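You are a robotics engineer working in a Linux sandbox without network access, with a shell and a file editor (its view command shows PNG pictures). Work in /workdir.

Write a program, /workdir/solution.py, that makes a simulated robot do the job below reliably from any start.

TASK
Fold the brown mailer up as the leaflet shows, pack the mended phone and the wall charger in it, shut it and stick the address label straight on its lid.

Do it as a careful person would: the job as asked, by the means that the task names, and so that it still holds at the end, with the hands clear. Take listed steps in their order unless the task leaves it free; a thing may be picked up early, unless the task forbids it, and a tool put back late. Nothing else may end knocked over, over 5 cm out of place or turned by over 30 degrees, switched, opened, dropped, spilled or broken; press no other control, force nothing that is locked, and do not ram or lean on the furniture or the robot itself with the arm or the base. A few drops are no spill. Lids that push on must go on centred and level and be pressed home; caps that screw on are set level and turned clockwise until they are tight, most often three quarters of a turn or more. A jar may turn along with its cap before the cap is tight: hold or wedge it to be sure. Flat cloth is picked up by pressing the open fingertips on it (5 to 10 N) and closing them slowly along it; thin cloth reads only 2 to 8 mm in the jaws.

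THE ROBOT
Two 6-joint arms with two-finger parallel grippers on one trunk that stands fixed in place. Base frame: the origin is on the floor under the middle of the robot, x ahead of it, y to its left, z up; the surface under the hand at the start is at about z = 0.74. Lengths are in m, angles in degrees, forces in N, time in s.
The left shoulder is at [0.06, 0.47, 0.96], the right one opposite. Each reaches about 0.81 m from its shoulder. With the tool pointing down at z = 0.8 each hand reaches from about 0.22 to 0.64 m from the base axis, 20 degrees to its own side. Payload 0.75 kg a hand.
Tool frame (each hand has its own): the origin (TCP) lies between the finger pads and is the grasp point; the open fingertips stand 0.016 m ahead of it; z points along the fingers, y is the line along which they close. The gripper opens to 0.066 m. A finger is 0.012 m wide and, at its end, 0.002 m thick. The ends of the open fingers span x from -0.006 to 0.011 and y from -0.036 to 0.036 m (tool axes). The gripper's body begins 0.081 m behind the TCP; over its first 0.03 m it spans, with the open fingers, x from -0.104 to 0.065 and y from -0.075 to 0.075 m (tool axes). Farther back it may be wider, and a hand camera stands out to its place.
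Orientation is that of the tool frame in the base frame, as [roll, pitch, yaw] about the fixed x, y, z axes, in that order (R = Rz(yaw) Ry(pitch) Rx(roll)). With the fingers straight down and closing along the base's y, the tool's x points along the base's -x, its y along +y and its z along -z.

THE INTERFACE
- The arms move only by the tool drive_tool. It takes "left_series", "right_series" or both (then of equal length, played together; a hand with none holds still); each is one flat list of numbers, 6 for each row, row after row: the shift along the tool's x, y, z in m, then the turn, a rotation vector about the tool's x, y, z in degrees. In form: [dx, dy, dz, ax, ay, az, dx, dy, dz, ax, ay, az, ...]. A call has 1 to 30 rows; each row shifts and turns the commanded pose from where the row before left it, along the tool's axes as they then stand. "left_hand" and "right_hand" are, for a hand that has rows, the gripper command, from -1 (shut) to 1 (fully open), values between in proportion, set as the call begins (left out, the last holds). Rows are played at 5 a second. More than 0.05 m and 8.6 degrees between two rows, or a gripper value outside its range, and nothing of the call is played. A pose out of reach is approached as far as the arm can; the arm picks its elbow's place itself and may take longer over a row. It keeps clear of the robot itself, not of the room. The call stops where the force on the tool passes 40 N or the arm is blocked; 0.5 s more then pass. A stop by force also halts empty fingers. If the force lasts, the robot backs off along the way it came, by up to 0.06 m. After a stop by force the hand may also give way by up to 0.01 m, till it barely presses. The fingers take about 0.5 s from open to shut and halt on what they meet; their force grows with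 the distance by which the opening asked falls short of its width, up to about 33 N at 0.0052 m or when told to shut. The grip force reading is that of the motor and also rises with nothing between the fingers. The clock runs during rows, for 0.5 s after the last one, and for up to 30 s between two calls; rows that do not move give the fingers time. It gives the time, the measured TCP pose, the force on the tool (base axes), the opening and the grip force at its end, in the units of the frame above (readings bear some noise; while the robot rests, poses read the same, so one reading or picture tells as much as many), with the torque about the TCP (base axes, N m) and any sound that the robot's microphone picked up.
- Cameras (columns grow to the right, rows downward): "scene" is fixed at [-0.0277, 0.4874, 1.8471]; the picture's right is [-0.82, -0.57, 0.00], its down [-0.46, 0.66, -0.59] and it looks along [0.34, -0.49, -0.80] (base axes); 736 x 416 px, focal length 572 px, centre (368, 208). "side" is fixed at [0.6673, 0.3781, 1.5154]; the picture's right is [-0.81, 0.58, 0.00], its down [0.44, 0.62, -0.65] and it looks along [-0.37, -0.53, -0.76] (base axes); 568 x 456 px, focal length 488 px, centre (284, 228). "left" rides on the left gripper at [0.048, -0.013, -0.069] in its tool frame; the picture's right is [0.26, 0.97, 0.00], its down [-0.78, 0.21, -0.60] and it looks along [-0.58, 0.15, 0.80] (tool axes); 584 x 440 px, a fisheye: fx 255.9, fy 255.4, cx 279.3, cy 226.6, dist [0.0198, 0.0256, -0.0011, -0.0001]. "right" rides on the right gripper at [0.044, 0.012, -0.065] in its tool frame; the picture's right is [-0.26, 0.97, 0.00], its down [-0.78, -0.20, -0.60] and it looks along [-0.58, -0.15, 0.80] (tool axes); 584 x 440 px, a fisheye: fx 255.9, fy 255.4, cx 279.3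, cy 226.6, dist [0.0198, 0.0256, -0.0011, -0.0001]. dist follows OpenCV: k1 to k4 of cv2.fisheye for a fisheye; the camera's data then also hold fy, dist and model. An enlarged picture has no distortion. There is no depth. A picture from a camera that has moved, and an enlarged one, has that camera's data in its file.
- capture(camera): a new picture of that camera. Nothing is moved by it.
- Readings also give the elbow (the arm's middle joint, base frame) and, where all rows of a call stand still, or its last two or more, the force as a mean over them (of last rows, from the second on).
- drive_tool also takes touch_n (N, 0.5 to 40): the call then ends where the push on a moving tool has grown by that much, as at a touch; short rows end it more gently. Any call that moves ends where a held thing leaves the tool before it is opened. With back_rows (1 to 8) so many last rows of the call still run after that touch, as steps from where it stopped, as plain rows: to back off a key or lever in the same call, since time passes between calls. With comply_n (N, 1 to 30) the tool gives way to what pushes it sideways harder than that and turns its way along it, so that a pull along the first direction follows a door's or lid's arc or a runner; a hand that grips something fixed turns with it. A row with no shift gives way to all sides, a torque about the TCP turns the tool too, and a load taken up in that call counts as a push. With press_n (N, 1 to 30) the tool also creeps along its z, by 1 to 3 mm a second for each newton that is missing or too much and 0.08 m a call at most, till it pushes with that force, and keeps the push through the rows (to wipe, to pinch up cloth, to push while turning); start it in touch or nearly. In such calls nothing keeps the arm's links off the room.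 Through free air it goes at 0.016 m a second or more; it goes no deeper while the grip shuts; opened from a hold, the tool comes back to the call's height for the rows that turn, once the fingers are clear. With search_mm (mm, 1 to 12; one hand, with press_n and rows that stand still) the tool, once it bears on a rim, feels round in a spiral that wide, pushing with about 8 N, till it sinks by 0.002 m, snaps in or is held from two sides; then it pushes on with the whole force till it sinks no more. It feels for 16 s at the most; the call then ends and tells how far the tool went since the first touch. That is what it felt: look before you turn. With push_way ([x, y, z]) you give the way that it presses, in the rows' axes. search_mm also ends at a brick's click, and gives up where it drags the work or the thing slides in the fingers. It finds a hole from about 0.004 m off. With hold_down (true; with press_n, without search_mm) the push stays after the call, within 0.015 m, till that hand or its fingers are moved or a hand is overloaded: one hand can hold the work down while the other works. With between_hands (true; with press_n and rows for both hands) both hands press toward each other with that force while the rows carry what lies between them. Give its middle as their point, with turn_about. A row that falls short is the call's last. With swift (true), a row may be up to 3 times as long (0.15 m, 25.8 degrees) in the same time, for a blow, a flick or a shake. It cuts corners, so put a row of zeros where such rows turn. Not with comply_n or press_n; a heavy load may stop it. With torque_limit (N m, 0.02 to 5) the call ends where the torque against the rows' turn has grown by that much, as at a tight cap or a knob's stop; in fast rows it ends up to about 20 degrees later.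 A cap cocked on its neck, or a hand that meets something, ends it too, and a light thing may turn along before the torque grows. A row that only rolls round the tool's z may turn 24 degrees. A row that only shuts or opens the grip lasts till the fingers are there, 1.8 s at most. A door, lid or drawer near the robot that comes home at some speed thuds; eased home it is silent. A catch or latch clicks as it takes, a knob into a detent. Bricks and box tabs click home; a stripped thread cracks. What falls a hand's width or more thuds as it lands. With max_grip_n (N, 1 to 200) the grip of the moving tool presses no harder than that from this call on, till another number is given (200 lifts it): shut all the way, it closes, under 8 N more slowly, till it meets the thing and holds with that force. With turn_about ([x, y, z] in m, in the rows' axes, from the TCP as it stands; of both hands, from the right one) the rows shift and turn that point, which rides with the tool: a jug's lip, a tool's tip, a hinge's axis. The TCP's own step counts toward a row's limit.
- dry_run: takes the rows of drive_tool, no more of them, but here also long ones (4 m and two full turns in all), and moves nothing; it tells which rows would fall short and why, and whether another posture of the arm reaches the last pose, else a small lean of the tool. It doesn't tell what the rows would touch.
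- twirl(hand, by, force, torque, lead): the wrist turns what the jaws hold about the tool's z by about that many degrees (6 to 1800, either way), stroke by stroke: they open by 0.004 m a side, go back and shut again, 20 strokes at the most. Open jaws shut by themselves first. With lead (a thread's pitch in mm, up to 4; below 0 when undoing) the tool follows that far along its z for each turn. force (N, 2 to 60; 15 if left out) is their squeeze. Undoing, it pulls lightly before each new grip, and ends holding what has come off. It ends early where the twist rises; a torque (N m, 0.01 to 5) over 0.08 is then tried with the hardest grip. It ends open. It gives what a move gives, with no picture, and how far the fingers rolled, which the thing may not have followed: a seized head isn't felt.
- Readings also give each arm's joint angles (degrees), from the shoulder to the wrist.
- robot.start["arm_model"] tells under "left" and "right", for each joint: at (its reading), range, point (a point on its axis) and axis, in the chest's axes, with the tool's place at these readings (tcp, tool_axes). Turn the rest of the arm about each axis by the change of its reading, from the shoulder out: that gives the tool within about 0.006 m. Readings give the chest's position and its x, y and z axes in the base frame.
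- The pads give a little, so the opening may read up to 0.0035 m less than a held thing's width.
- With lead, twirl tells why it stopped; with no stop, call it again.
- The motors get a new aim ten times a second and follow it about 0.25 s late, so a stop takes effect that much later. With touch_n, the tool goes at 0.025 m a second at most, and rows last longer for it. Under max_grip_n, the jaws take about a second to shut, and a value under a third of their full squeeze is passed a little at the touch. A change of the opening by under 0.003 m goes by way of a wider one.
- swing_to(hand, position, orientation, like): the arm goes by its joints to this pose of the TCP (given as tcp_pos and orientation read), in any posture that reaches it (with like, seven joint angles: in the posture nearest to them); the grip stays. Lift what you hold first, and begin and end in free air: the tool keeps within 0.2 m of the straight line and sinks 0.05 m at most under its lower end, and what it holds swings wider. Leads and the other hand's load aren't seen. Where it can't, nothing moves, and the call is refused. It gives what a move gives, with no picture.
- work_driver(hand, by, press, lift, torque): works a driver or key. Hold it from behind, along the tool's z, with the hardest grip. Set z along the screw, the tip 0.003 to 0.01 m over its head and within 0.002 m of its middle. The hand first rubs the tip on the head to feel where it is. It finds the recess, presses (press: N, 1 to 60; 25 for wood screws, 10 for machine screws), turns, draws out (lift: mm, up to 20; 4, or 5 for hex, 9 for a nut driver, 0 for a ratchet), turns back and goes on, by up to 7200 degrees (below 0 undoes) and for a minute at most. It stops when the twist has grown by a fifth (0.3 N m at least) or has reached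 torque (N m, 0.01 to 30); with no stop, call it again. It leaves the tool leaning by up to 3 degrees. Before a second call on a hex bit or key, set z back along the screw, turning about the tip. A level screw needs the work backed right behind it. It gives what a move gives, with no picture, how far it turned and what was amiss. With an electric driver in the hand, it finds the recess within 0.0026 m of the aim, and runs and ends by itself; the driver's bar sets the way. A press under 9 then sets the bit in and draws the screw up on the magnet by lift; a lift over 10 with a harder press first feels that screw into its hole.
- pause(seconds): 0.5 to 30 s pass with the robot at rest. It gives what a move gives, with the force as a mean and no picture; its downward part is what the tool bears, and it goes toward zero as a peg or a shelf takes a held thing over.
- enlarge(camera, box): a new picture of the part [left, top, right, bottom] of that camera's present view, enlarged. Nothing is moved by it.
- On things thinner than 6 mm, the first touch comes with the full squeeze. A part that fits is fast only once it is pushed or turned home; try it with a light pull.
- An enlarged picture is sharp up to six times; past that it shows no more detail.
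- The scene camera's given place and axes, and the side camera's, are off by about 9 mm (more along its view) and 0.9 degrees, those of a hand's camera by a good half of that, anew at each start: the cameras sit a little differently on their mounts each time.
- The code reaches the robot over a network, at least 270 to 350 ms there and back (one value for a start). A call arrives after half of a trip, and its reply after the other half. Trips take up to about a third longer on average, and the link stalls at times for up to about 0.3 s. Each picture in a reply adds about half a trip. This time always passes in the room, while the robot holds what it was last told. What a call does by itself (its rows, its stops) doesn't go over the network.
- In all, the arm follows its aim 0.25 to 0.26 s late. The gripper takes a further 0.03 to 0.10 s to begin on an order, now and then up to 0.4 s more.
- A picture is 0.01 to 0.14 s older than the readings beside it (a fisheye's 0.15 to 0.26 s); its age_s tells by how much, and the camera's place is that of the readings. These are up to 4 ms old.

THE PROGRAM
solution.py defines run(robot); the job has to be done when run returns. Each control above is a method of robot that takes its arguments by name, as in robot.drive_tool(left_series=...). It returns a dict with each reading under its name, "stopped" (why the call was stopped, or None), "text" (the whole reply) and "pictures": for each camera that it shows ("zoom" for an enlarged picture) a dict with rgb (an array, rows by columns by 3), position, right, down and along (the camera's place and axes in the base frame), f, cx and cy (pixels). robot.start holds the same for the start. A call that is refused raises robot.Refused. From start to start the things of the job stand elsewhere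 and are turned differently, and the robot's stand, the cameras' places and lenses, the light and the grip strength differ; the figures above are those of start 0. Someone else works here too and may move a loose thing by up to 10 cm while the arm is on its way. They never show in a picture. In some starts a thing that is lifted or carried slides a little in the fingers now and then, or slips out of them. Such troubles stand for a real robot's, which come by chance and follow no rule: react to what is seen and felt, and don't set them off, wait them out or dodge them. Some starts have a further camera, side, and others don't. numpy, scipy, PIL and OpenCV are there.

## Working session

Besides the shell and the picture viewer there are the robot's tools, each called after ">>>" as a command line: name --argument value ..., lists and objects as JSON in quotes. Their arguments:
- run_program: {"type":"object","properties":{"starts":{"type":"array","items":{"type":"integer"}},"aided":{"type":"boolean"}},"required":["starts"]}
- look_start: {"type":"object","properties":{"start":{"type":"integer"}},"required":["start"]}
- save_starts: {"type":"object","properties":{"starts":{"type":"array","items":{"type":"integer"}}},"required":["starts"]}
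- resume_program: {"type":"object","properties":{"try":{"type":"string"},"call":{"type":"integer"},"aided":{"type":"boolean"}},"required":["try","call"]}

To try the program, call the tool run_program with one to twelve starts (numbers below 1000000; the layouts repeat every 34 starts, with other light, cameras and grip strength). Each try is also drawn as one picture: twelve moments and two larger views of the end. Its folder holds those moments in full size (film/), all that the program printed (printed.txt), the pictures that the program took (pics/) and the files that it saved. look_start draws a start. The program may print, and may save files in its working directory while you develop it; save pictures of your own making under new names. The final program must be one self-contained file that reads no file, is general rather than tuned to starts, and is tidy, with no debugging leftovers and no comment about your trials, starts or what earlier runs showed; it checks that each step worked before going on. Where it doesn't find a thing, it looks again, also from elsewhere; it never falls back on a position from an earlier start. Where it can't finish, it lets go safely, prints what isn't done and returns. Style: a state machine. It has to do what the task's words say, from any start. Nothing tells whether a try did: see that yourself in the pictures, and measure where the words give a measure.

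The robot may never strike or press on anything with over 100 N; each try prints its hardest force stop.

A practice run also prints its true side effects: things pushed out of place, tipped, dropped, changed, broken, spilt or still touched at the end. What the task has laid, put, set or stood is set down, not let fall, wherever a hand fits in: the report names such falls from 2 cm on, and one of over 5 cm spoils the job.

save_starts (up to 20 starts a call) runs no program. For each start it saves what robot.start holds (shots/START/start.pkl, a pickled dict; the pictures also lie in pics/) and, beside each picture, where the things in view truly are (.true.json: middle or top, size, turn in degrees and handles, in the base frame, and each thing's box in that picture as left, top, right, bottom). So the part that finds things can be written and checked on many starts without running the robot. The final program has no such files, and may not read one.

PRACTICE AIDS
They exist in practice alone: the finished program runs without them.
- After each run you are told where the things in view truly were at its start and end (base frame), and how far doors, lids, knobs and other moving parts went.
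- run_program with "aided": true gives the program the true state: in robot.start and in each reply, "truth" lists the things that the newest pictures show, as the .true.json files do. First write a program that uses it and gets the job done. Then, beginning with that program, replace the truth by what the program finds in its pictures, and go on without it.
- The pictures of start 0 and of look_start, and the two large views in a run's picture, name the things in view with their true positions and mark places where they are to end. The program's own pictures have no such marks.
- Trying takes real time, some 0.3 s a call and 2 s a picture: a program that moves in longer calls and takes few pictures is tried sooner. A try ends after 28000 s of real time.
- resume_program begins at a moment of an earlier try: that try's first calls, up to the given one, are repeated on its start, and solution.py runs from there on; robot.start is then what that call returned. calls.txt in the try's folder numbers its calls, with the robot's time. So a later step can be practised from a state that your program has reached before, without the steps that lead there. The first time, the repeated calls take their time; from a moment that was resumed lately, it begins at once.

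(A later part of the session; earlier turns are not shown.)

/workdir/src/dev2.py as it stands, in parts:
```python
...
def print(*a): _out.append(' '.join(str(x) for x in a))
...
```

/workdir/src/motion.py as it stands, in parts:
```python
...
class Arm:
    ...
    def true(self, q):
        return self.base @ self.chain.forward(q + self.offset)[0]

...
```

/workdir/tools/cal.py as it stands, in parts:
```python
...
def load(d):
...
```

```bash
cd /workdir; cat src/vis0.py src/cal12.py src/dev2.py src/prim0.py exp/f1.py
```

```text
CARD=0.0026
def mirror(pts): return pts+[(-u,v) for u,v in pts[::-1]]
def build_panels():
    P={}
    def add(name,parent,pivot,axis,poly):
        poly=np.array(poly,float)/1000
        if np.sum(poly[:,0]*np.roll(poly[:,1],-1)-poly[:,1]*np.roll(poly[:,0],-1))<0: poly=poly[::-1]
        P[name]=dict(parent=parent,pivot=np.array([pivot[0]/1000,pivot[1]/1000,CARD/2]),axis=np.array([*axis,0.]),poly=poly)
    add('floor',None,(0,0),(1,0),mirror([(88.3,-51.5),(88.3,51.5)]))
    add('front','floor',(0,-51.5),(-1,0),mirror([(0.01,-100.3),(5.1,-101.7),(8.8,-105.4),(10.2,-110.4),(85,-110.4),(85,-51.5)]))
    add('back','floor',(0,51.5),(1,0),mirror([(85,51.5),(85,110.6)]))
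    add('lid','back',(0,110.6),(1,0),mirror([(77,110.6),(77,210.2)]))
    add('tuck','lid',(0,210.2),(1,0),mirror([(72.1,210.2),(72.1,240.7),(70.5,249),(65.7,256.3),(58.5,261),(50,262.7)]))
    for s,n in ((-1,'L'),(1,'R')):
        f=lambda pts,t=1:[(s*u,t*v) for u,v in pts]
        add('outer'+n,'floor',(s*88.3,0),(0,-s),f([(88.3,-51.5),(93,-52.8),(147.3,-52.8),(147.3,52.8),(93,52.8),(88.3,51.5)]))
        add('top'+n,'outer'+n,(s*147.3,0),(0,-s),f([(147.3,-48.6),(154.1,-48.6),(154.1,48.6),(147.3,48.6)]))
        add('inner'+n,'top'+n,(s*154.1,0),(0,-s),f([(154.1,-48.6),(209.6,-45.5),(209.6,-9.1),(212.6,-7),(212.6,7),(209.6,9.1),(209.6,45.5),(154.1,48.6)]))
        ear=[(85,107.8),(107.7,106.7),(131.5,92.7),(131.5,59.2),(127.3,55),(85,54.5)]
        add('fear'+n,'front',(s*85,0),(0,-s),f(ear,-1))
        add('bear'+n,'back',(s*85,0),(0,-s),f(ear))
        add('wing'+n,'lid',(s*77,0),(0,-s),f([(77,203.3),(126.3,186.2),(126.3,155),(115,136.7),(101.5,122.7),(91.5,117),(77,113.7)]))
    return P
PANELS=build_panels(); NAMES=list(PANELS); HINGES=NAMES[1:]
SLOTS=[np.array([(s*u,v) for u,v in ((78.8,-10.9),(78.8,10.9),(83.4,10.9),(83.4,-10.9))][::s])/1000 for s in (-1,1)]
def panel_poses(ang):
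    out={'floor':np.eye(4)}
    for n in HINGES:
        p=PANELS[n]; R=rot(p['axis']*np.radians(ang.get(n,0.)))
        out[n]=out[p['parent']]@pose(p['pivot']-R@p['pivot'],R)
    return out
def apply(T,X): return X@T[:3,:3].T+T[:3,3]
def inv(T): return pose(-T[:3,:3].T@T[:3,3],T[:3,:3].T)
def build_samples(step=0.004):
    rows=[]
    for k,n in enumerate(NAMES):
        own=PANELS[n]; creases=[m for m in HINGES if m==n or PANELS[m]['parent']==n]
        for poly in [own['poly']]+(SLOTS if n=='floor' else []):
            for a,b in zip(poly,np.roll(poly,-1,0)):
                L=np.linalg.norm(b-a)
                if L<0.0035: continue
                t=(b-a)/L; m=max(1,int(round(L/step)))
                for f in (np.arange(m)+.5)/m:
                    x=a+f*(b-a); crease=-1
                    for c in creases:
                        h=PANELS[c]; d=x-h['pivot'][:2]
                        if abs(d[0]*h['axis'][1]-d[1]*h['axis'][0])<1e-4: crease=NAMES.index(c)
                    rows.append([k,*x,t[1],-t[0],crease])
    r=np.array(rows); return r[:,0].astype(int),r[:,1:3],r[:,3:5],r[:,5].astype(int)
S_PANEL,S_XY,S_OUT,S_CREASE=build_samples()
def inside(poly,xy):
    a=poly[None]; b=np.roll(poly,-1,0)[None]; x=xy[:,:1]; y=xy[:,1:2]
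    cross=((a[...,1]>y)!=(b[...,1]>y))&(x<a[...,0]+(y-a[...,1])*(b[...,0]-a[...,0])/(b[...,1]-a[...,1]+1e-12))
    return cross.sum(1)%2==1
class Picture:
    def __init__(s,p):
        s.rgb=p['rgb']; s.f=np.array([p['f'],p.get('fy',p['f'])]); s.c=np.array([p['cx'],p['cy']]); s.dist=p.get('dist') if p.get('model')=='fisheye' else None
        u,_,v=np.linalg.svd(np.column_stack([p['right'],p['down'],p['along']])); s.T=pose(p['position'],u@v)
        s.img=cv2.GaussianBlur(s.rgb.astype(np.float32),(0,0),0.7); s.h,s.w=s.rgb.shape[:2]
    def project(s,X):
        if s.dist is None: return X[:,:2]/np.maximum(X[:,2:],1e-3)*s.f+s.c-0.5
        r=np.maximum(np.hypot(X[:,0],X[:,1]),1e-9); t=np.arctan2(r,X[:,2]); k=s.dist; t2=t*t
        return X[:,:2]*(t*(1+t2*(k[0]+t2*(k[1]+t2*(k[2]+t2*k[3]))))/r)[:,None]*s.f+s.c-0.5
    def rays(s,px):
        m=(np.asarray(px,float)+0.5-s.c)/s.f
        if s.dist is None: X=np.column_stack([m,np.ones(len(m))]); return X/np.linalg.norm(X,axis=1)[:,None]
        d=np.maximum(np.linalg.norm(m,axis=1),1e-9); t=d.copy(); k=s.dist
        for _ in range(12): t2=t*t; t=d/(1+t2*(k[0]+t2*(k[1]+t2*(k[2]+t2*k[3]))))
        return np.column_stack([m*(np.sin(t)/d)[:,None],np.cos(t)])
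    def within(s,X,px,m=4):
        ok=(px[:,0]>m)&(px[:,1]>m)&(px[:,0]<s.w-m)&(px[:,1]<s.h-m)&(X[:,2]>0.01)
        if s.dist is not None: ok&=np.linalg.norm(px-s.c,axis=1)<0.48*s.w
        return ok
    def sample(s,px,img=None):
        return cv2.remap(s.img if img is None else img,px[...,0].astype(np.float32),px[...,1].astype(np.float32),cv2.INTER_LINEAR,borderMode=cv2.BORDER_REPLICATE)
def warmth(c): return (c[...,0]-c[...,2])/(c[...,0]+c[...,2]+20)
def outline(ang,eye,occ=()):
    """Visible edge samples, in the box frame: points, outward directions, sample numbers."""
    Ts=panel_poses(ang); A=np.array([Ts[n] for n in NAMES])
    facing=np.einsum('kj,kj->k',A[:,:3,2],eye-A[:,:3,3])-CARD/2
    loc=np.column_stack([S_XY,np.where(facing[S_PANEL]>0,CARD,0)])
    X=np.einsum('nij,nj->ni',A[S_PANEL,:3,:3],loc)+A[S_PANEL,:3,3]
    O=np.einsum('nij,nj->ni',A[S_PANEL,:3,:2],S_OUT)
    ray=eye-X; dist=np.linalg.norm(ray,axis=1)
    ok=(np.abs(facing[S_PANEL])>0.12*dist)&(S_CREASE<0)
    for k,n in enumerate(NAMES):
        L=(X-A[k,:3,3])@A[k,:3,:3]; e=(eye-A[k,:3,3])@A[k,:3,:3]
        zf=CARD if facing[k]>0 else 0
        t=(zf-L[:,2])/(e[2]-L[:,2]+1e-12); i=np.flatnonzero(ok&(S_PANEL!=k)&(t*dist>0.001)&(t<1))
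        if len(i): ok[i[inside(PANELS[n]['poly'],L[i,:2]+t[i,None]*(e[:2]-L[i,:2]))]]=False
    i=np.flatnonzero(ok); return X[i],O[i],i,loc[i]
def find_edges(pic,px,nrm,reach):
    k=np.arange(-reach-5,reach+5.01); prof=pic.sample(px[:,None]+k[None,:,None]*nrm[:,None])
    red=prof[...,0]; w=warmth(prof)
    g=(red[:,4:-6]-red[:,6:-4])/(red[:,3:-7]+25)
    inner=np.minimum(w[:,2:-8],w[:,:-10]); outer=np.minimum(w[:,8:-2],w[:,10:])
    score=np.clip(g,0,None)*np.clip((inner-0.08)/0.08,0,1)*(red[:,2:-8]>45)
    peak=(g>=np.roll(g,1,1))&(g>=np.roll(g,-1,1)); peak[:,[0,-1]]=False
    score=np.minimum(score,0.2)*peak*(score>0.05)*np.exp(-0.5*(k[5:-5]/reach)**2)
    j=score.argmax(1); n=np.arange(len(px)); ok=score[n,j]>0; j=np.clip(j,1,g.shape[1]-2)
    a,b,c=g[n,j-1],g[n,j],g[n,j+1]
    return k[5:-5][j]+np.clip(0.5*(a-c)/np.minimum(a-2*b+c,-1e-6),-.5,.5),ok
def fit_camera(pic,T,ang,reaches=(30,20,12,8,5,3,3),sig=(0.01,0.06),mask=None):
    """T: camera pose in the box frame."""
    T0=T.copy()
    for reach in reaches:
        X,O,idx,_=outline(ang,T[:3,3]); W=inv(T); C=apply(W,X); px=pic.project(C)
        Tn=np.cross(O,[0,0,1]); tp=pic.project(apply(W,X+1e-4*Tn))-px; op=pic.project(apply(W,X+1e-4*O))-px
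        nrm=tp[:,::-1]*[1,-1]/np.linalg.norm(tp,axis=1)[:,None]; nrm*=np.sign((nrm*op).sum(1))[:,None]
        ok=pic.within(C,px)
        if mask is not None: ok&=pic.sample(px[None],mask)[0]==0
        X,px,nrm,idx=X[ok],px[ok],nrm[ok],idx[ok]; nv=len(X)
        d,ok=find_edges(pic,px,nrm,reach); X,tgt,nrm,idx=X[ok],(px+d[:,None]*nrm)[ok],nrm[ok],idx[ok]
        for it in range(5):
            C=apply(inv(T),X); px=pic.project(C); r=((px-tgt)*nrm).sum(1)
            G=np.column_stack([((pic.project(C+1e-5*e)-px)*nrm).sum(1)/1e-5 for e in np.eye(3)])
            J=-np.hstack([G,np.cross(C,G)]); sc=max(0.5,reach/3/(1+it/2)); w=1/(1+(r/sc)**2)**2/max(1,reach/4)**2
            D=inv(T0)@T; e0=np.r_[D[:3,3],rotv(D[:3,:3])]; Pw=1/np.repeat(sig,3)**2
            H=J.T@(J*w[:,None])+np.diag(Pw); dx=-np.linalg.solve(H,J.T@(w*r)+Pw*e0); T=T@pose(dx[:3],rot(dx[3:]))
    return T,dict(n=nv,good=int((np.abs(r)<1).sum()),H=H,px=px,r=r,idx=idx,X=X,nrm=nrm)
def draw(pic,T,ang,info=None,scale=1):
    im=cv2.resize(pic.rgb,None,fx=scale,fy=scale,interpolation=cv2.INTER_CUBIC); X,O,idx,_=outline(ang,T[:3,3]); C=apply(inv(T),X); px=pic.project(C)
    for p in px[pic.within(C,px)]: cv2.circle(im,tuple(((p+.5)*scale).astype(int)),1,(255,0,0),-1)
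    if info:
        for p in info['px'][np.abs(info['r'])<1]: cv2.circle(im,tuple(((p+.5)*scale).astype(int)),1,(0,255,0),-1)
    return im
def coarse_turn(pic,T,ang,span=9,step=1.5):
    """Turn the camera to where the outline has card inside and table outside."""
    X,O,_,_=outline(ang,T[:3,3]); X,O=X[::2],O[::2]; w=warmth(pic.img)
    m=cv2.GaussianBlur((((w>0.1)&(pic.img[...,0]>50))*1.0-(w<-0.15)).astype(np.float32),(0,0),3)
    W=inv(T); d=0.03*np.linalg.norm(X-T[:3,3],axis=1)[:,None]; A=apply(W,X-O*d); Bq=apply(W,X+O*d); best=(-1e9,None)
    for c in (-5,0,5):
        for a in np.arange(-span,span+.01,step):
            for b in np.arange(-span,span+.01,step):
                R=rot(np.radians([a,b,c])); Ca=A@R; pa=pic.project(Ca); pb=pic.project(Bq@R); ok=pic.within(Ca,pa)
                v=pic.sample(np.stack([pa,pb]),m); sc=(np.minimum(v[0],-v[1])*ok).clip(0).sum()
                if sc>best[0]: best=(sc,R)
    return T@pose([0,0,0],best[1])
CAL={'left':(np.array([-0.001807, 0.008044, -0.004628, 0.001402, 0.005498, 0.102144]),np.array([[0.262576, -0.777437, -0.571529, 0.04493], [0.964911, 0.211099, 0.156155, -0.016737], [-0.000751, -0.592477, 0.805587, -0.070393], [0.0, 0.0, 0.0, 1.0]]),np.array([[0.999979, 0.002117, -0.006187, 0.004969], [-0.002119, 0.999998, -0.000287, 0.00022], [0.006186, 0.0003, 0.999981, -0.001377], [0.0, 0.0, 0.0, 1.0]])),'right':(np.array([-0.021899, -0.001024, -0.013182, 0.072854, 0.026291, -0.016998]),np.array([[-0.260061, -0.767645, -0.585739, 0.040038], [0.965521, -0.214115, -0.148069, 0.007311], [-0.011751, -0.60405, 0.79686, -0.059299], [0.0, 0.0, 0.0, 1.0]]),np.array([[0.999999, 0.000252, 0.001174, -0.00082], [-0.000246, 0.999986, -0.005304, 0.002669], [-0.001176, 0.005304, 0.999985, -0.001932], [0.0, 0.0, 0.0, 1.0]]))}
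MODEL={'arm_model': {'left': {'at': [54.65, 29.93, 0.01, 55.28, 0.01, 96.22, 54.3], 'range': [[-175.0, 175.0], [-104.0, 70.0], [0.0, 0.0], [2.0, 178.0], [-175.0, 175.0], [-105.0, 126.0], [-175.0, 175.0]], 'point': [[0.06, 0.47, -0.0481], [0.06, 0.47, 0.0], [0.06, 0.47, 0.0], [0.1765, 0.3058, 0.2303], [0.2918, 0.1433, 0.247], [0.3494, 0.062, 0.2554], [0.3479, 0.0641, 0.1506]], 'axis': [[0.0, 0.0, -1.0], [0.8156, 0.5786, 0.0], [0.0, 0.0, 0.0], [0.8156, 0.5786, 0.0], [-0.5766, 0.8128, -0.0836], [0.8156, 0.5786, -0.0003], [0.0146, -0.0202, 0.9997]], 'slides': [False, False, False, False, False, False, False], 'tcp': [0.3466, 0.066, 0.0557], 'tool_axes': [[-0.9999, 0.0052, 0.014], [0.0054, 0.9998, 0.0201], [-0.0138, 0.0202, -0.9997]]}, 'right': {'at': [39.03, 1.0, 0.0, 88.14, -0.02, 91.97, 38.79], 'range': [[-175.0, 175.0], [-104.0, 70.0], [0.0, 0.0], [2.0, 178.0], [-175.0, 175.0], [-105.0, 126.0], [-175.0, 175.0]], 'point': [[0.06, -0.47, -0.048], [0.06, -0.47, 0.0], [0.06, -0.47, 0.0], [0.1103, -0.4292, 0.2989], [0.2657, -0.3033, 0.3019], [0.3433, -0.2403, 0.3034], [0.3418, -0.2416, 0.1987]], 'axis': [[0.0, 0.0, 1.0], [-0.6298, 0.7768, 0.0], [0.0, 0.0, 0.0], [-0.6298, 0.7768, 0.0], [0.7767, 0.6297, 0.015], [-0.6298, 0.7768, -0.0004], [-0.0148, -0.0125, -0.9998]], 'slides': [False, False, False, False, False, False, False], 'tcp': [0.3405, -0.2428, 0.1037], 'tool_axes': [[-0.9999, -0.0033, 0.014], [-0.0035, 0.9999, -0.0125], [-0.014, -0.0125, -0.9998]]}}, 'chest position': [-0.0001, -0.0, 0.96]}

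import pickle, builtins
np.set_printoptions(precision=4,suppress=True,linewidth=170)
Rot=Rotation
_out=[]
def print(*a): _out.append(' '.join(str(x) for x in a))
SHORT={'back wall':'back','front wall':'front','tuck flap':'tuck','lid':'lid'}
for _n,_s in (('left','L'),('right','R')):
    SHORT.update({_n+' '+a:b+_s for a,b in (('outer wall','outer'),('wall top','top'),('inner wall','inner'),('front ear','fear'),('back ear','bear'),('lid wing','wing'))})
class Spy:
    def __init__(s,robot):
        s.r=robot; s.start=robot.start; s.Refused=robot.Refused; s.log=[('',robot.start)]; s.truth={}; s.tag=''; s.note(robot.start); s.n=0; s.snaps={}; s.g=None
        if 'arm_model' not in s.start: s.start={**s.start,**MODEL,**{k:v for k,v in RESUME[2].items() if k not in s.start}}
    def note(s,r):
        for t in r.get('truth') or []: s.truth[t['name'].replace('brown mailer ','')]=t
        s.seen={t['name'].replace('brown mailer ','') for t in r.get('truth') or []}
        if 't' in r: s.t=r['t']
        if r.get('sound') or r.get('sounds'): print('  SOUND',r.get('sound') or r.get('sounds'))
    def __getattr__(s,n):
        def f(**k):
            r=getattr(s.r,n)(**k); s.log.append((s.tag,r,n,k)); s.note(r); s.n+=1; return r
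        return f
    def snap(s): return pickle.dumps(({h:{k:v for k,v in a.__dict__.items() if k!='chain'} for h,a in s.g.arm.items()},s.g.B,s.truth,{c:{**v,'rgb':np.zeros(v['rgb'].shape[:2]+(0,))} for c,v in s.g.cams.items()}))
    def ang(s): return {SHORT[k]:v['now'] for k,v in s.truth.items() if k in SHORT}
    def box(s):
        A=[];Bp=[]
        for n,t in s.truth.items():
            if n not in s.seen: continue
            sg=-1 if 'left' in n else 1; n=n.replace('left ','').replace('right ','')
            c={'outer wall':(88.3,0),'back wall':(0,51.5),'front wall':(0,-51.5)}.get(n)
            if c: A.append((sg*c[0]/1000,c[1]/1000)); Bp.append(t['pivot'][:2])
            if n=='brown mailer': A.append((0,0)); Bp.append(t['centre'][:2])
        m=s.truth['brown mailer']
        if len(A)<3: return pose([*m['centre'][:2],.74],rot([0,0,np.radians(m['yaw'])]))
        A=np.array(A)@[1,1j];Bp=np.array(Bp)@[1,1j]; a=np.angle(np.sum((Bp-Bp.mean())*np.conj(A-A.mean()))); t=Bp.mean()-A.mean()*np.exp(1j*a)
        return pose([t.real,t.imag,.74],rot([0,0,a]))
def at(B,tip,z,y,side=0):
    R=B[:3,:3]@axes(z,y); return pose(apply(B,np.array(tip,float)/1000)-R[:,1]*side/1000,R)
class Dev(Hands):
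    def __init__(s,robot):
        Hands.__init__(s,robot); s.cams={c:v for c,v in robot.start.get('pictures',{}).items() if c in ('scene','side')}; robot.g=s
        if RESUME:
            arms,s.B,robot.truth,s.cams=pickle.loads(RESUME[1]); robot.n=RESUME[0]; robot.note(robot.start)
            for h,a in s.arm.items(): a.__dict__.update(arms[h])
            return
        s.B=robot.box()
        for h,a in s.arm.items():
            a.offset,X,a.base=CAL[h]; a.mount=inv(TIP)@X; a.goal=a.T
    def st(s,tag='',hs=SIDES,side={}):
        o=''
        for h in hs:
            a=s.arm[h]; y=[0,side.get(h,0)*a.gap/2,0]; g=apply(inv(s.B)@a.goal,y)*1000; p=apply(inv(s.B)@a.T,y)*1000
            o+=f" {h[0]} {p[0]:.1f},{p[1]:.1f},{p[2]:.1f} e({p[0]-g[0]:.1f},{p[1]-g[1]:.1f},{p[2]-g[2]:.1f}) g{a.gap*1000:.1f}/{a.squeeze:.0f}"
        r=s.robot; r.snaps[r.n]=r.snap(); D=inv(s.B)@r.box()
        print(f"#{r.n} {tag}{o} box({D[0,3]*1000:.0f},{D[1,3]*1000:.0f},{np.degrees(np.arctan2(D[1,0],D[0,0])):.0f},t{r.truth['brown mailer']['tilt']})",' '.join(f"{SHORT[k]}{'' if k in r.seen else '?'}={v['now']:.0f}" for k,v in r.truth.items() if k in SHORT and abs(v['now'])>0.6))
    def cap(s,c,tag=''):
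        s.robot.tag=tag; return s.take(s.robot.capture(camera=c))
    def zoom(s,c,p,w,tag=''):
        if c not in s.cams: s.cams[c]=s.robot.start.get('pictures',{}).get(c) or s.cap(c)['pictures'][c]
        cam=s.cams[c]; p=apply(s.B,np.array(p)/1000); d=p-cam['position']; z=d@cam['along']; q=np.array([cam['cx']+cam['f']*(d@cam['right'])/z, cam['cy']+cam['f']*(d@cam['down'])/z]); H,W=cam['rgb'].shape[:2]
        w=min(w/1000*cam['f']/z,W/2-1); h=w*H/W; x=np.clip(q[0],w,W-w); y=np.clip(q[1],h,H-h); s.robot.tag=tag
        return s.take(s.robot.enlarge(camera=c,box=[int(x-w),int(y-h),int(x+w),int(y+h)]))
    def sync(s,h,T): s.swing(h,s.arm[h].solve(T))
def run(robot):
    robot=Spy(robot); g=Dev(robot)
    try: main(g,robot)
    except Exception:
        import traceback; print(traceback.format_exc()[-900:])
    finally:
        pickle.dump(robot.log,open('log.pkl','wb')); pickle.dump(robot.snaps,open('snaps.pkl','wb')); open('out.txt','w').write('\n'.join(_out)+'\n')

SIGN={'left':-1,'right':1}; OTHER={'left':'right','right':'left'}
def P(g,side,tip,lean=(0,0),spin=-90,finger=None,gap=0,low=False):
    """Box-frame pose written for the right hand, mirrored for the left. lean: where the hand is from the tip; spin: camera side."""
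    m=np.array([SIGN[side],1,1]); z=-unit([np.tan(np.radians(lean[0])),np.tan(np.radians(lean[1])),1])*m
    x=np.array([cosd(spin),sind(spin),0])*m; R=axes(z,np.cross([0,0,-1],x)); p=np.array(tip,float)*m/1000
    if finger is not None: p=p-R[:,1]*np.sign(R[:,1]@(np.array([*finger,0])*m))*gap/2000
    if low: p[2]+=0.005*abs(R[2,0])+0.002*abs(R[2,1])
    return g.B@pose(p,R)
def up(T,d): return pose([0,0,d/1000])@T
def travel(g,height=110,**ways):
    """Up, across, down."""
    out={}
    for s,T in ways.items():
        A=g.arm[s].goal; z=max(TABLE+height/1000,A[2,3],T[2,3]); qa=g.arm[s].aim
        if A[2,3]<z-.005: g.go(**{s:up(A,(z-A[2,3])*1000)},step=.04)
        top=up(T,(z-T[2,3])*1000); q=best(g,s,top)
        g.swing(s,q); out[s]=T
    g.go(**out,free=True,step=.035)
def best(g,s,T):
    c=[g.arm[s].solve(T,np.radians([45,15,110,a,50,b])) for a,b in ((0,0),(30,-120),(30,120),(70,-60),(-30,0))]; c=[q for q in c if q is not None]
    if not c: raise Trouble(f'no IK {s} {T[:3,3]}')
    return min(c,key=lambda q:abs(q[3])+.3*abs(q[5]))
def press(g,force=14,**spots):
    travel(g,**{s:up(T,16) for s,T in spots.items()})
    g.go(**{s:[up(T,6),up(T,2),up(T,-1.5)] for s,T in spots.items()},step=.005)
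    g.go(force={s:[0,0,-force] for s in spots},wait=1)
def let_go(g,*ss):
    for s in ss: g.arm[s].trim*=0
    here={s:pose(g.arm[s].T[:3,3],g.arm[s].goal[:3,:3]) for s in ss}
    g.go(**here,force={s:[0,0,0] for s in ss},step=.05)
    g.go(**{s:[up(T,5),up(T,25)] for s,T in here.items()},step=.01)
def look(g):
    g.cap('side' if 'side' in g.cams else 'scene'); g.B=g.robot.box(); return g.robot.ang()
def drag(g,x,y,yaw,spots=((115,20),(115,20))):
    N=6
    press(g,N,**{s:P(g,s,[*p,2.6],(20,-10),-90,low=True) for s,p in zip(SIDES,spots)}); g.st('pressed')
    D=pose([x,y,TABLE],rot([0,0,np.radians(yaw)]))@inv(g.B)
    T={s:pose(apply(D,g.arm[s].goal[:3,3]),g.arm[s].goal[:3,:3]) for s in SIDES}
    F={s:unit(T[s][:3,3]-g.arm[s].goal[:3,3])*.25*N-N*UP for s in SIDES}
    g.go(force=F); g.go(**T,step=.012); g.B=D@g.B; g.st('dragged')
    for i in range(2): g.settle(*SIDES,within=.005,tries=1); g.st('settled')
    let_go(g,*SIDES); look(g); print('box',g.B[:2,3],np.degrees(np.arctan2(g.B[1,0],g.B[0,0])))
def main(g,robot):
    rng=np.random.default_rng(1)
    for s in SIDES: g.swing(s,best(g,s,P(g,s,[150,20,130],(20,-10))))
    for k in range(4):
        g.go(**{s:P(g,s,np.array([150,40,110])+rng.uniform(-40,40,3),(20+rng.uniform(-10,10),-10+rng.uniform(-10,10)),-90+rng.uniform(-10,10)) for s in SIDES},free=True,grip={'left':0,'right':0})
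    drag(g,.335,-.01,-90)
    press(g,left=P(g,'left',[50,-15,2.6],(25,-10),low=True)); g.st('hold')
    s='right'; S={s:-1}; r=176
    H=lambda u,w,gap,dz=0,low=False: P(g,s,[u,51.5+r*cosd(w),r*sind(w)+dz],(10,-18),-90,(1,0),gap,low)
    g.go(grip={s:.066}); travel(g,right=H(79,0,66,16,True)); g.st('above',[s],S)
    g.go(right=H(79,0,66,6,True),step=.005); g.settle(s,within=.002,tries=1); g.go(right=H(79,0,66,-2,True),step=.003); g.st('down',[s],S)
    g.go(grip={s:.040},wait=2); g.st('closed',[s],S)
    for w in (3,8,15,30,50,70,85):
        g.go(right=[H(65,x,40,1.5) for x in np.linspace(max(2,w-15),w,4)] if w>15 else H(65,w,40,1.5),step=.008); g.st('carry %d'%w,[s],S)
    g.cap('right','carry'); g.zoom('side',[0,100,50],250,'carry')
    g.go(grip={s:.066},wait=2); g.st('released',[s],S); g.zoom('side',[0,100,50],250,'rel'); g.st('')
```

View /workdir/start0/pics/000_scene.png

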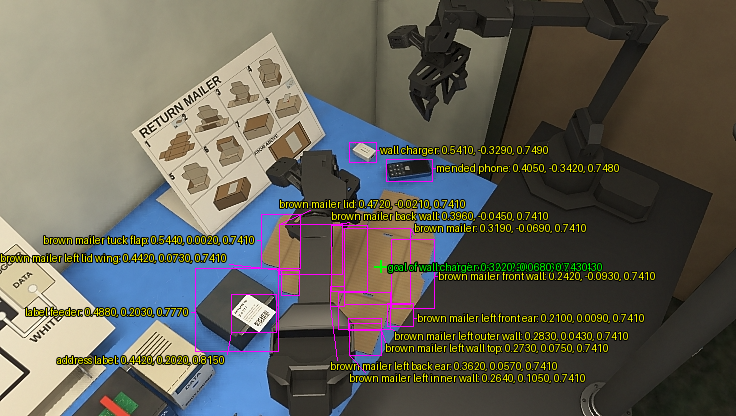

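```bash
cd /workdir; python3 - <<'P'
import json,glob
f=glob.glob('shots/12/pics/*scene.true.json')[0]
for t in json.load(open(f))['things']: print({k:v for k,v in t.items()})
P
ls shots/12/pics; cat tools/mont.py tools/ortho.py
```

```text
{'name': 'brown mailer', 'centre': [0.332, -0.066, 0.741], 'size': [0.176, 0.103, 0.003], 'yaw': -85.0, 'tilt': 0, 'foot_top_z': [0.74, 0.743], 'box': [252, 204, 338, 282]}
{'name': 'mended phone', 'centre': [0.288, -0.341, 0.748], 'size': [0.112, 0.049, 0.016], 'yaw': -37.0, 'tilt': 0, 'foot_top_z': [0.74, 0.756], 'box': [288, 343, 363, 386]}
{'name': 'brown mailer inside', 'top': [0.336, -0.066, 0.743], 'size': [0.132, 0.076], 'yaw': -85.0}
{'name': 'wall charger', 'centre': [0.555, -0.262, 0.749], 'size': [0.069, 0.035, 0.018], 'yaw': -54.0, 'tilt': 0, 'foot_top_z': [0.74, 0.758], 'box': [423, 255, 463, 282]}
{'name': 'address label', 'centre': [0.515, 0.187, 0.815], 'size': [0.052, 0.074, 0.0], 'yaw': -56.0, 'tilt': 0, 'foot_top_z': [0.815, 0.816]}
{'name': 'brown mailer left outer wall', 'centre': [0.321, 0.051, 0.741], 'moves': 'turns', 'axis': [1.0, 0.09, 0.0], 'pivot': [0.324, 0.022, 0.741], 'now': -0.0, 'shut_open': [90.0, 0.0], 'box': [241, 187, 298, 222]}
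{'name': 'brown mailer left wall top', 'centre': [0.318, 0.084, 0.741], 'moves': 'turns', 'axis': [1.0, 0.09, 0.0], 'pivot': [0.318, 0.08, 0.741], 'now': -0.0, 'shut_open': [90.0, 0.0], 'box': [242, 186, 285, 203]}
{'name': 'brown mailer left back ear', 'centre': [0.401, 0.048, 0.741], 'handles': [[0.396, 0.064, 0.741]], 'moves': 'turns', 'axis': [1.0, 0.09, 0.0], 'pivot': [0.405, 0.026, 0.741], 'now': 0.0, 'shut_open': [90.0, 0.0], 'box': [292, 185, 322, 204]}
{'name': 'brown mailer left inner wall', 'centre': [0.315, 0.116, 0.741], 'handles': [[0.313, 0.137, 0.741]], 'moves': 'turns', 'axis': [1.0, 0.09, 0.0], 'pivot': [0.318, 0.087, 0.741], 'now': -0.0, 'shut_open': [90.0, 0.0], 'box': [234, 172, 284, 202]}
{'name': 'brown mailer left front ear', 'centre': [0.243, 0.034, 0.741], 'handles': [[0.245, 0.051, 0.741]], 'moves': 'turns', 'axis': [1.0, 0.09, 0.0], 'pivot': [0.243, 0.011, 0.741], 'now': -0.0, 'shut_open': [90.0, 0.0], 'box': [223, 210, 251, 233]}
{'name': 'brown mailer left lid wing', 'centre': [0.483, 0.046, 0.741], 'handles': [[0.491, 0.067, 0.741]], 'moves': 'turns', 'axis': [1.0, 0.09, 0.0], 'pivot': [0.483, 0.025, 0.741], 'now': 0.0, 'shut_open': [90.0, 0.0], 'box': [325, 173, 362, 196]}
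{'name': 'brown mailer back wall', 'centre': [0.412, -0.059, 0.741], 'moves': 'turns', 'axis': [0.09, -1.0, 0.0], 'pivot': [0.383, -0.062, 0.741], 'now': -0.0, 'shut_open': [90.0, 0.0], 'box': [299, 195, 364, 259]}
{'name': 'brown mailer front wall', 'centre': [0.251, -0.073, 0.741], 'moves': 'turns', 'axis': [-0.09, 1.0, 0.0], 'pivot': [0.28, -0.071, 0.741], 'now': 0.0, 'shut_open': [90.0, 0.0], 'box': [225, 223, 287, 295]}
{'name': 'brown mailer right inner wall', 'centre': [0.348, -0.248, 0.741], 'handles': [[0.35, -0.27, 0.741]], 'moves': 'turns', 'axis': [-1.0, -0.09, 0.0], 'pivot': [0.345, -0.22, 0.741], 'now': -0.0, 'shut_open': [90.0, 0.0], 'box': [305, 284, 369, 332]}
{'name': 'brown mailer right wall top', 'centre': [0.345, -0.217, 0.741], 'moves': 'turns', 'axis': [-1.0, -0.09, 0.0], 'pivot': [0.345, -0.213, 0.741], 'now': -0.0, 'shut_open': [90.0, 0.0], 'box': [304, 282, 353, 307]}
{'name': 'brown mailer right outer wall', 'centre': [0.342, -0.184, 0.741], 'moves': 'turns', 'axis': [-1.0, -0.09, 0.0], 'pivot': [0.339, -0.154, 0.741], 'now': -0.0, 'shut_open': [90.0, 0.0], 'box': [288, 260, 354, 306]}
000_left.json
000_left.png
000_left.true.json
000_right.json
000_right.png
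000_right.true.json
000_scene.json
000_scene.png
000_scene.true.json
000_side.json
000_side.png
000_side.true.json
import sys,pickle,cv2,numpy as np,glob
def lastrun(k=-1): return sorted(glob.glob('/workdir/runs/*'))[k]
def pics(d):
    log=pickle.load(open(d+'/log.pkl','rb'))
    return [(tag,c,p,r) for tag,r,*_ in log[0 if len(sys.argv)>6 else 1:] for c,p in r.get('pictures',{}).items()]
def montage(ims,cols,w=640,h=None,out='/workdir/view/a.png',tags=None):
    h=h or int(max(w*i.shape[0]/i.shape[1] for i in ims)); cells=[]
    for k,i in enumerate(ims):
        s=min(w/i.shape[1],h/i.shape[0]); j=cv2.resize(i,None,fx=s,fy=s,interpolation=cv2.INTER_AREA if s<1 else cv2.INTER_CUBIC)
        c=np.zeros((h,w,3),np.uint8); c[:min(h,j.shape[0]),:min(w,j.shape[1])]=j[:h,:w]
        if tags: cv2.putText(c,str(tags[k]),(4,18),0,0.55,(255,255,0),2)
        cells.append(c)
    while len(cells)%cols: cells.append(cells[0]*0)
    cv2.imwrite(out,np.vstack([np.hstack(cells[i:i+cols]) for i in range(0,len(cells),cols)])[:,:,::-1])
if __name__=='__main__':
    d=lastrun() if sys.argv[1]=='-' else glob.glob('/workdir/runs/'+sys.argv[1]+'*')[0]
    P=pics(d)
    idx=np.arange(len(P)); idx=eval('idx['+sys.argv[2]+']'); cols=int(sys.argv[3]); w=int(sys.argv[4]) if len(sys.argv)>4 else 520
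    gam=float(sys.argv[5]) if len(sys.argv)>5 else 0.8
    montage([(255*(P[i][2]['rgb']/255)**gam).astype(np.uint8) for i in idx],cols,w,tags=[f'{i} {P[i][0]}' for i in idx]); print(len(P))
import sys; sys.path.insert(0,'/workdir/tools'); from mont import *
import json
for f in ('base','vis0'): exec(open(f'/workdir/src/{f}.py').read())
def things(k):
    o={}
    for f in glob.glob(f'/workdir/shots/{k}/pics/*.true.json'):
        for t in json.load(open(f))['things']: o[t['name']]=t
    return o
if __name__=='__main__':
  ims=[]
  S=2.6
  X,Y=np.meshgrid(np.arange(.85,.08,-S/1000),np.arange(.5,-.55,-S/1000),indexing='ij'); P=np.stack([X,Y,X*0+.74],-1).reshape(-1,3)
  ks=eval(sys.argv[1])
  for k in ks:
    st=pickle.load(open(f'/workdir/shots/{k}/start.pkl','rb')); acc=[]
    for c,p in st['pictures'].items():
        pic=Picture(p); C=apply(inv(pic.T),P); px=pic.project(C); im=pic.sample(px.reshape(*X.shape,2)); ok=pic.within(C,px).reshape(X.shape)
        acc.append(im*ok[...,None]*(1 if c in('scene','side') else 0.35))
    acc=np.array(acc); j=acc.max(-1).argmax(0); im=np.take_along_axis(acc,j[None,...,None],0)[0].astype(np.uint8).copy()
    f=lambda x,y:(int((.5-y)*1000/S),int((.85-x)*1000/S))
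    for x in (.2,.4,.6): cv2.line(im,f(x,.5),f(x,-.55),(255,255,0),1)
    cv2.line(im,f(.85,0),f(.08,0),(255,255,0),1)
    for n,t in things(k).items():
        if n in('mended phone','wall charger','label feeder'):
            R=rot([0,0,np.radians(t['yaw'])]); c=np.array(t['centre'])+np.array([[a*t['size'][0]/2,b*t['size'][1]/2,0] for a,b in((1,1),(1,-1),(-1,-1),(-1,1))])@R.T
            cv2.polylines(im,[np.array([f(*q[:2]) for q in c])],True,(255,0,0),1)
    ims.append(im)
  montage(ims,5,ims[0].shape[1],tags=list(ks))
```

```bash
cd /workdir; ls -la pics runs/003_start8 runs/003_start8/pics runs/004_start6/pics runs/005_start6/pics | head -70; cat tools/sysid3.py; cat exp/e11.py; cat tools/fitcal.py tools/cal.py
```

```text
pics:
total 8
drwxr-xr-x  2 agent agent 4096 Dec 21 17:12 .
drwxr-xr-x 11 agent agent 4096 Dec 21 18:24 ..

runs/003_start8:
total 900
drwxr-xr-x  4 agent agent   4096 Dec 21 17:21 .
drwxr-xr-x 20 agent agent   4096 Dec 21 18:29 ..
-rw-r--r--  1 agent agent    112 Jan  1  1970 calls.txt
drwxr-xr-x  2 agent agent   4096 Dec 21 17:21 film
-rw-r--r--  1 agent agent 888865 Jan  1  1970 film.png
drwxr-xr-x  2 agent agent   4096 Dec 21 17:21 pics
-rw-r--r--  1 agent agent    327 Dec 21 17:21 printed.txt
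-rw-r--r--  1 agent agent    505 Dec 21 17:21 solution.py

runs/003_start8/pics:
total 4340
drwxr-xr-x 2 agent agent   4096 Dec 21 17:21 .
drwxr-xr-x 4 agent agent   4096 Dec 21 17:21 ..
-rw-r--r-- 1 agent agent    275 Jan  1  1970 000_left.json
-rw-r--r-- 1 agent agent 323455 Jan  1  1970 000_left.png
-rw-r--r-- 1 agent agent    278 Jan  1  1970 000_right.json
-rw-r--r-- 1 agent agent 297846 Jan  1  1970 000_right.png
-rw-r--r-- 1 agent agent    199 Jan  1  1970 000_scene.json
-rw-r--r-- 1 agent agent 446093 Jan  1  1970 000_scene.png
-rw-r--r-- 1 agent agent    198 Jan  1  1970 000_side.json
-rw-r--r-- 1 agent agent 410882 Jan  1  1970 000_side.png
-rw-r--r-- 1 agent agent    198 Jan  1  1970 001_zoom.json
-rw-r--r-- 1 agent agent 427667 Jan  1  1970 001_zoom.png
-rw-r--r-- 1 agent agent    200 Jan  1  1970 002_zoom.json
-rw-r--r-- 1 agent agent 412833 Jan  1  1970 002_zoom.png
-rw-r--r-- 1 agent agent    201 Jan  1  1970 003_zoom.json
-rw-r--r-- 1 agent agent 393276 Jan  1  1970 003_zoom.png
-rw-r--r-- 1 agent agent    201 Jan  1  1970 004_zoom.json
-rw-r--r-- 1 agent agent 439855 Jan  1  1970 004_zoom.png
-rw-r--r-- 1 agent agent    201 Jan  1  1970 005_zoom.json
-rw-r--r-- 1 agent agent 427433 Jan  1  1970 005_zoom.png
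-rw-r--r-- 1 agent agent    200 Jan  1  1970 006_zoom.json
-rw-r--r-- 1 agent agent 394588 Jan  1  1970 006_zoom.png
-rw-r--r-- 1 agent agent    200 Jan  1  1970 007_zoom.json
-rw-r--r-- 1 agent agent 396379 Jan  1  1970 007_zoom.png

runs/004_start6/pics:
total 6216
drwxr-xr-x 2 agent agent   4096 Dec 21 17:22 .
drwxr-xr-x 4 agent agent   4096 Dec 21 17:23 ..
-rw-r--r-- 1 agent agent    274 Jan  1  1970 000_left.json
-rw-r--r-- 1 agent agent 329008 Jan  1  1970 000_left.png
-rw-r--r-- 1 agent agent    276 Jan  1  1970 000_right.json
-rw-r--r-- 1 agent agent 318386 Jan  1  1970 000_right.png
-rw-r--r-- 1 agent agent    197 Jan  1  1970 000_scene.json
-rw-r--r-- 1 agent agent 420150 Jan  1  1970 000_scene.png
-rw-r--r-- 1 agent agent    199 Jan  1  1970 000_side.json
-rw-r--r-- 1 agent agent 333818 Jan  1  1970 000_side.png
-rw-r--r-- 1 agent agent    198 Jan  1  1970 001_zoom.json
-rw-r--r-- 1 agent agent 368243 Jan  1  1970 001_zoom.png
-rw-r--r-- 1 agent agent    198 Jan  1  1970 002_zoom.json
-rw-r--r-- 1 agent agent 337288 Jan  1  1970 002_zoom.png
-rw-r--r-- 1 agent agent    198 Jan  1  1970 003_zoom.json
-rw-r--r-- 1 agent agent 334244 Jan  1  1970 003_zoom.png
-rw-r--r-- 1 agent agent    196 Jan  1  1970 004_zoom.json
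-rw-r--r-- 1 agent agent 336311 Jan  1  1970 004_zoom.png
-rw-r--r-- 1 agent agent    198 Jan  1  1970 005_zoom.json
-rw-r--r-- 1 agent agent 331502 Jan  1  1970 005_zoom.png
-rw-r--r-- 1 agent agent    197 Jan  1  1970 006_zoom.json
-rw-r--r-- 1 agent agent 343535 Jan  1  1970 006_zoom.png
-rw-r--r-- 1 agent agent    198 Jan  1  1970 007_zoom.json
-rw-r--r-- 1 agent agent 346650 Jan  1  1970 007_zoom.png
-rw-r--r-- 1 agent agent    198 Jan  1  1970 008_zoom.json
import pickle,glob,numpy as np
np.set_printoptions(precision=2,suppress=True,linewidth=170)
for j in range(6):
  print('joint',j)
  for d in sorted(glob.glob('runs/016*')):
    rec=pickle.load(open(d+'/rec.pkl','rb'))
    for h,R in rec.items():
        k,jj,step,q,qc,aim,way,G=(np.array(v) for v in zip(*R)); e=np.degrees(q-qc)[:,j]; s=way[:,j]; g=G[:,j]; m=jj<4
        A=np.column_stack([s*0+1,g,-s,-s*np.abs(g)]); 
        def fit(c): 
            x=np.linalg.lstsq(A[m][:,c],e[m],rcond=None)[0]; r=e[m]-A[m][:,c]@x; return x,r
        x,r=fit([0,1,2,3]); i=np.flatnonzero(jj==4)
        print(' ',d[-7:],h[0],'G',g.min().round(1),g.max().round(1),'full',x,'%.2f'%r.std(),'| g,s,sg',fit([1,2,3])[0],'%.2f'%fit([1,2,3])[1].std(),'| 1,g,s %.2f'%fit([0,1,2])[1].std(),'byspeed',np.array([(r*s[m])[step[m]==v].mean() for v in(.004,.01,.04)]),'creep %.2f'%((e[i]-e[i-1])*s[i]).mean())
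def main(g,robot):
    rng=np.random.default_rng(3); g.B=pose([.33,0,.74],rot([0,0,-np.pi/2])); rec={s:[] for s in SIDES}
    for a in g.arm.values(): a.offset=np.zeros(6); a.base=np.eye(4)
    def rnd(s):
        while 1:
            T=P(g,s,[rng.uniform(90,230),rng.uniform(-50,210),rng.uniform(130,180)],(rng.uniform(5,50),rng.uniform(-30,5)),-90+rng.uniform(-40,40)); q=g.arm[s].solve(T)
            if q is not None and q[2]>.5 and q[4]>.35: return T
    for s in SIDES: g.swing(s,best(g,s,P(g,s,[150,20,150],(20,-10))))
    for k in range(12):
        for j in range(5):
            if j==0: T={s:rnd(s) for s in SIDES}; step=.04
            elif j<4: T={s:g.arm[s].true(g.arm[s].aim+np.radians(rng.uniform(.3,1.6,6))*rng.choice([-1,1],6)) for s in SIDES}; step=rng.choice([.004,.01,.04])
            if j<4: g.go(**T,step=step,free=True)
            elif k%3==0: g.take(robot.pause(seconds=3))
            else: continue
            for s in SIDES:
                a=g.arm[s]; qc=a.chain.inverse(a.command@TIP,a.q)[0]; rec[s].append((k,j,step,a.q.copy(),qc,a.aim.copy(),a.way.copy(),a.chain.weight(a.q)))
    pickle.dump(rec,open('rec.pkl','wb'))
exec(open('/workdir/tools/cal.py').read())
from scipy.optimize import least_squares
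ch,out=pickle.load(open(sys.argv[1],'rb'))
def gravity(c,q):
    T,J,P=c.fk(q); A=J[3:].T
    ms=[(0.8,(P[1]+P[2])/2,1),(0.32+.4,(P[2]+P[4])/2,2),(0.6,T[:3,3]-0.11*T[:3,2]-0.02*T[:3,0],5)]
    return np.array([sum(A[j]@np.cross(p-P[j],[0,0,-9.81*m]) for m,p,k in ms if k>=j) for j in range(6)])
for h in SIDES:
    D=[o for o in out[h] if o['tag']==h]; X0=inv(D[0]['tool'])@D[0]['Tr']
    for o in D: o['g']=gravity(ch[h],o['q'])
    def res(x,mode,raw=False):
        r=[]
        for o in D:
            q=o['q']+x[:6]
            if 'g' in mode: q=q+x[12:18]*o['g']
            if 'b' in mode: q=q+x[18:24]*np.tanh(o['g']/np.array([1,.3,.3,.05,.05,.02]))
            if 'd' in mode: q=q+x[24:30]*np.tanh((o['q']-o['qc'])/.002)
            if 's' in mode: q=q+x[36:42]*(o['q']-D[0]['q'])
            T=ch[h].fk(q)[0]@X0@pose(x[6:9],rot(x[9:12]))
            if 'B' in mode: T=pose(x[30:33],rot(x[33:36]))@T
            E=inv(o['T'])@T; tip=apply(inv(X0),np.array([[0,0,.016]]))[0]
            r.append(np.r_[(apply(T,tip)-apply(o['T'],tip))*1000,np.degrees(rotv(E[:3,:3]))*3])
        r=np.array(r)
        return r if raw else np.r_[r.ravel(),x*3]
    for mode in ('','g','b','d','s','B','gbd','gbdB','gbdBs'):
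        s=least_squares(res,np.zeros(42),args=(mode,),loss='soft_l1'); r=res(s.x,mode,True); x=s.x
        print(h,mode,'rms',r.std(0).round(2),'off',np.degrees(x[:6]).round(2),'cam',(x[6:9]*1000).round(1),np.degrees(x[9:12]).round(2))
        if mode=='gbdB': print('    g',np.degrees(x[12:18]).round(2),'b',np.degrees(x[18:24]).round(2),'d',np.degrees(x[24:30]).round(2),'B',x[30:36]*1000)
import sys; sys.path.insert(0,'/workdir/tools'); from mont import *
for f in ('dev0','kin0','vis0'): exec(open(f'/workdir/src/{f}.py').read().split('import builtins')[0])
def boxpose(truth):
    A=[];Bp=[]
    for t in truth:
        n=t['name'].replace('brown mailer','').strip(); s=-1 if 'left' in n else 1; n=n.replace('left ','').replace('right ','')
        c={'':(0,0),'back ear':(107.5,79.6),'front ear':(107.5,-79.6),'outer wall':(118,0),'wall top':(150.8,0),'inner wall':(182.8,0),'lid wing':(98.4,160.6),'back wall':(0,81),'front wall':(0,-80.8),'lid':(0,160.5)}.get(n)
        if c: A.append((s*c[0]/1000,c[1]/1000)); Bp.append(t['centre'][:2])
    A=np.array(A)@[1,1j];Bp=np.array(Bp)@[1,1j]; a=np.angle(np.sum((Bp-Bp.mean())*np.conj(A-A.mean()))); t=Bp.mean()-A.mean()*np.exp(1j*a)
    return pose([t.real,t.imag,.74],rot([0,0,a]))
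rd=lambda r,h: pose(r[h+'_tcp_pos'],Rot.from_euler('xyz',r[h+'_orientation'],degrees=True).as_matrix())
def load(d):
    log=pickle.load(open(d+'/log.pkl','rb')); st=log[0][1]; out={'left':[],'right':[]}
    ch={h:Chain(st['arm_model'][h],np.array(st['chest position'])) for h in SIDES}; B=boxpose(st['truth'])
    for e in log[1:]:
        r=e[1]
        if len(r['truth'])>9: B=boxpose(r['truth'])
        if len(e)>2: last=r; C=e[2]
        for h,p in r['pictures'].items():
            pic=Picture(p); T0=inv(B)@pic.T; T,info=fit_camera(pic,coarse_turn(pic,T0,{}),{},reaches=(14,10,7,5,3,3),sig=(.02,.1))
            q=np.radians(last[h+'_joint angles'])[JOINTS]; q1,_=ch[h].ik(rd(last,h),q); qc,_=ch[h].ik(C,q)
            out[h].append(dict(tag=e[0],T=B@T,Tr=pic.T,tool=rd(last,h),q=q1,qc=qc,C=C,W=np.r_[last[h+'_force'],last[h+'_torque']],info=info,pic=pic,B=B,gap=last[h+'_finger_gap']))
    return ch,out
```

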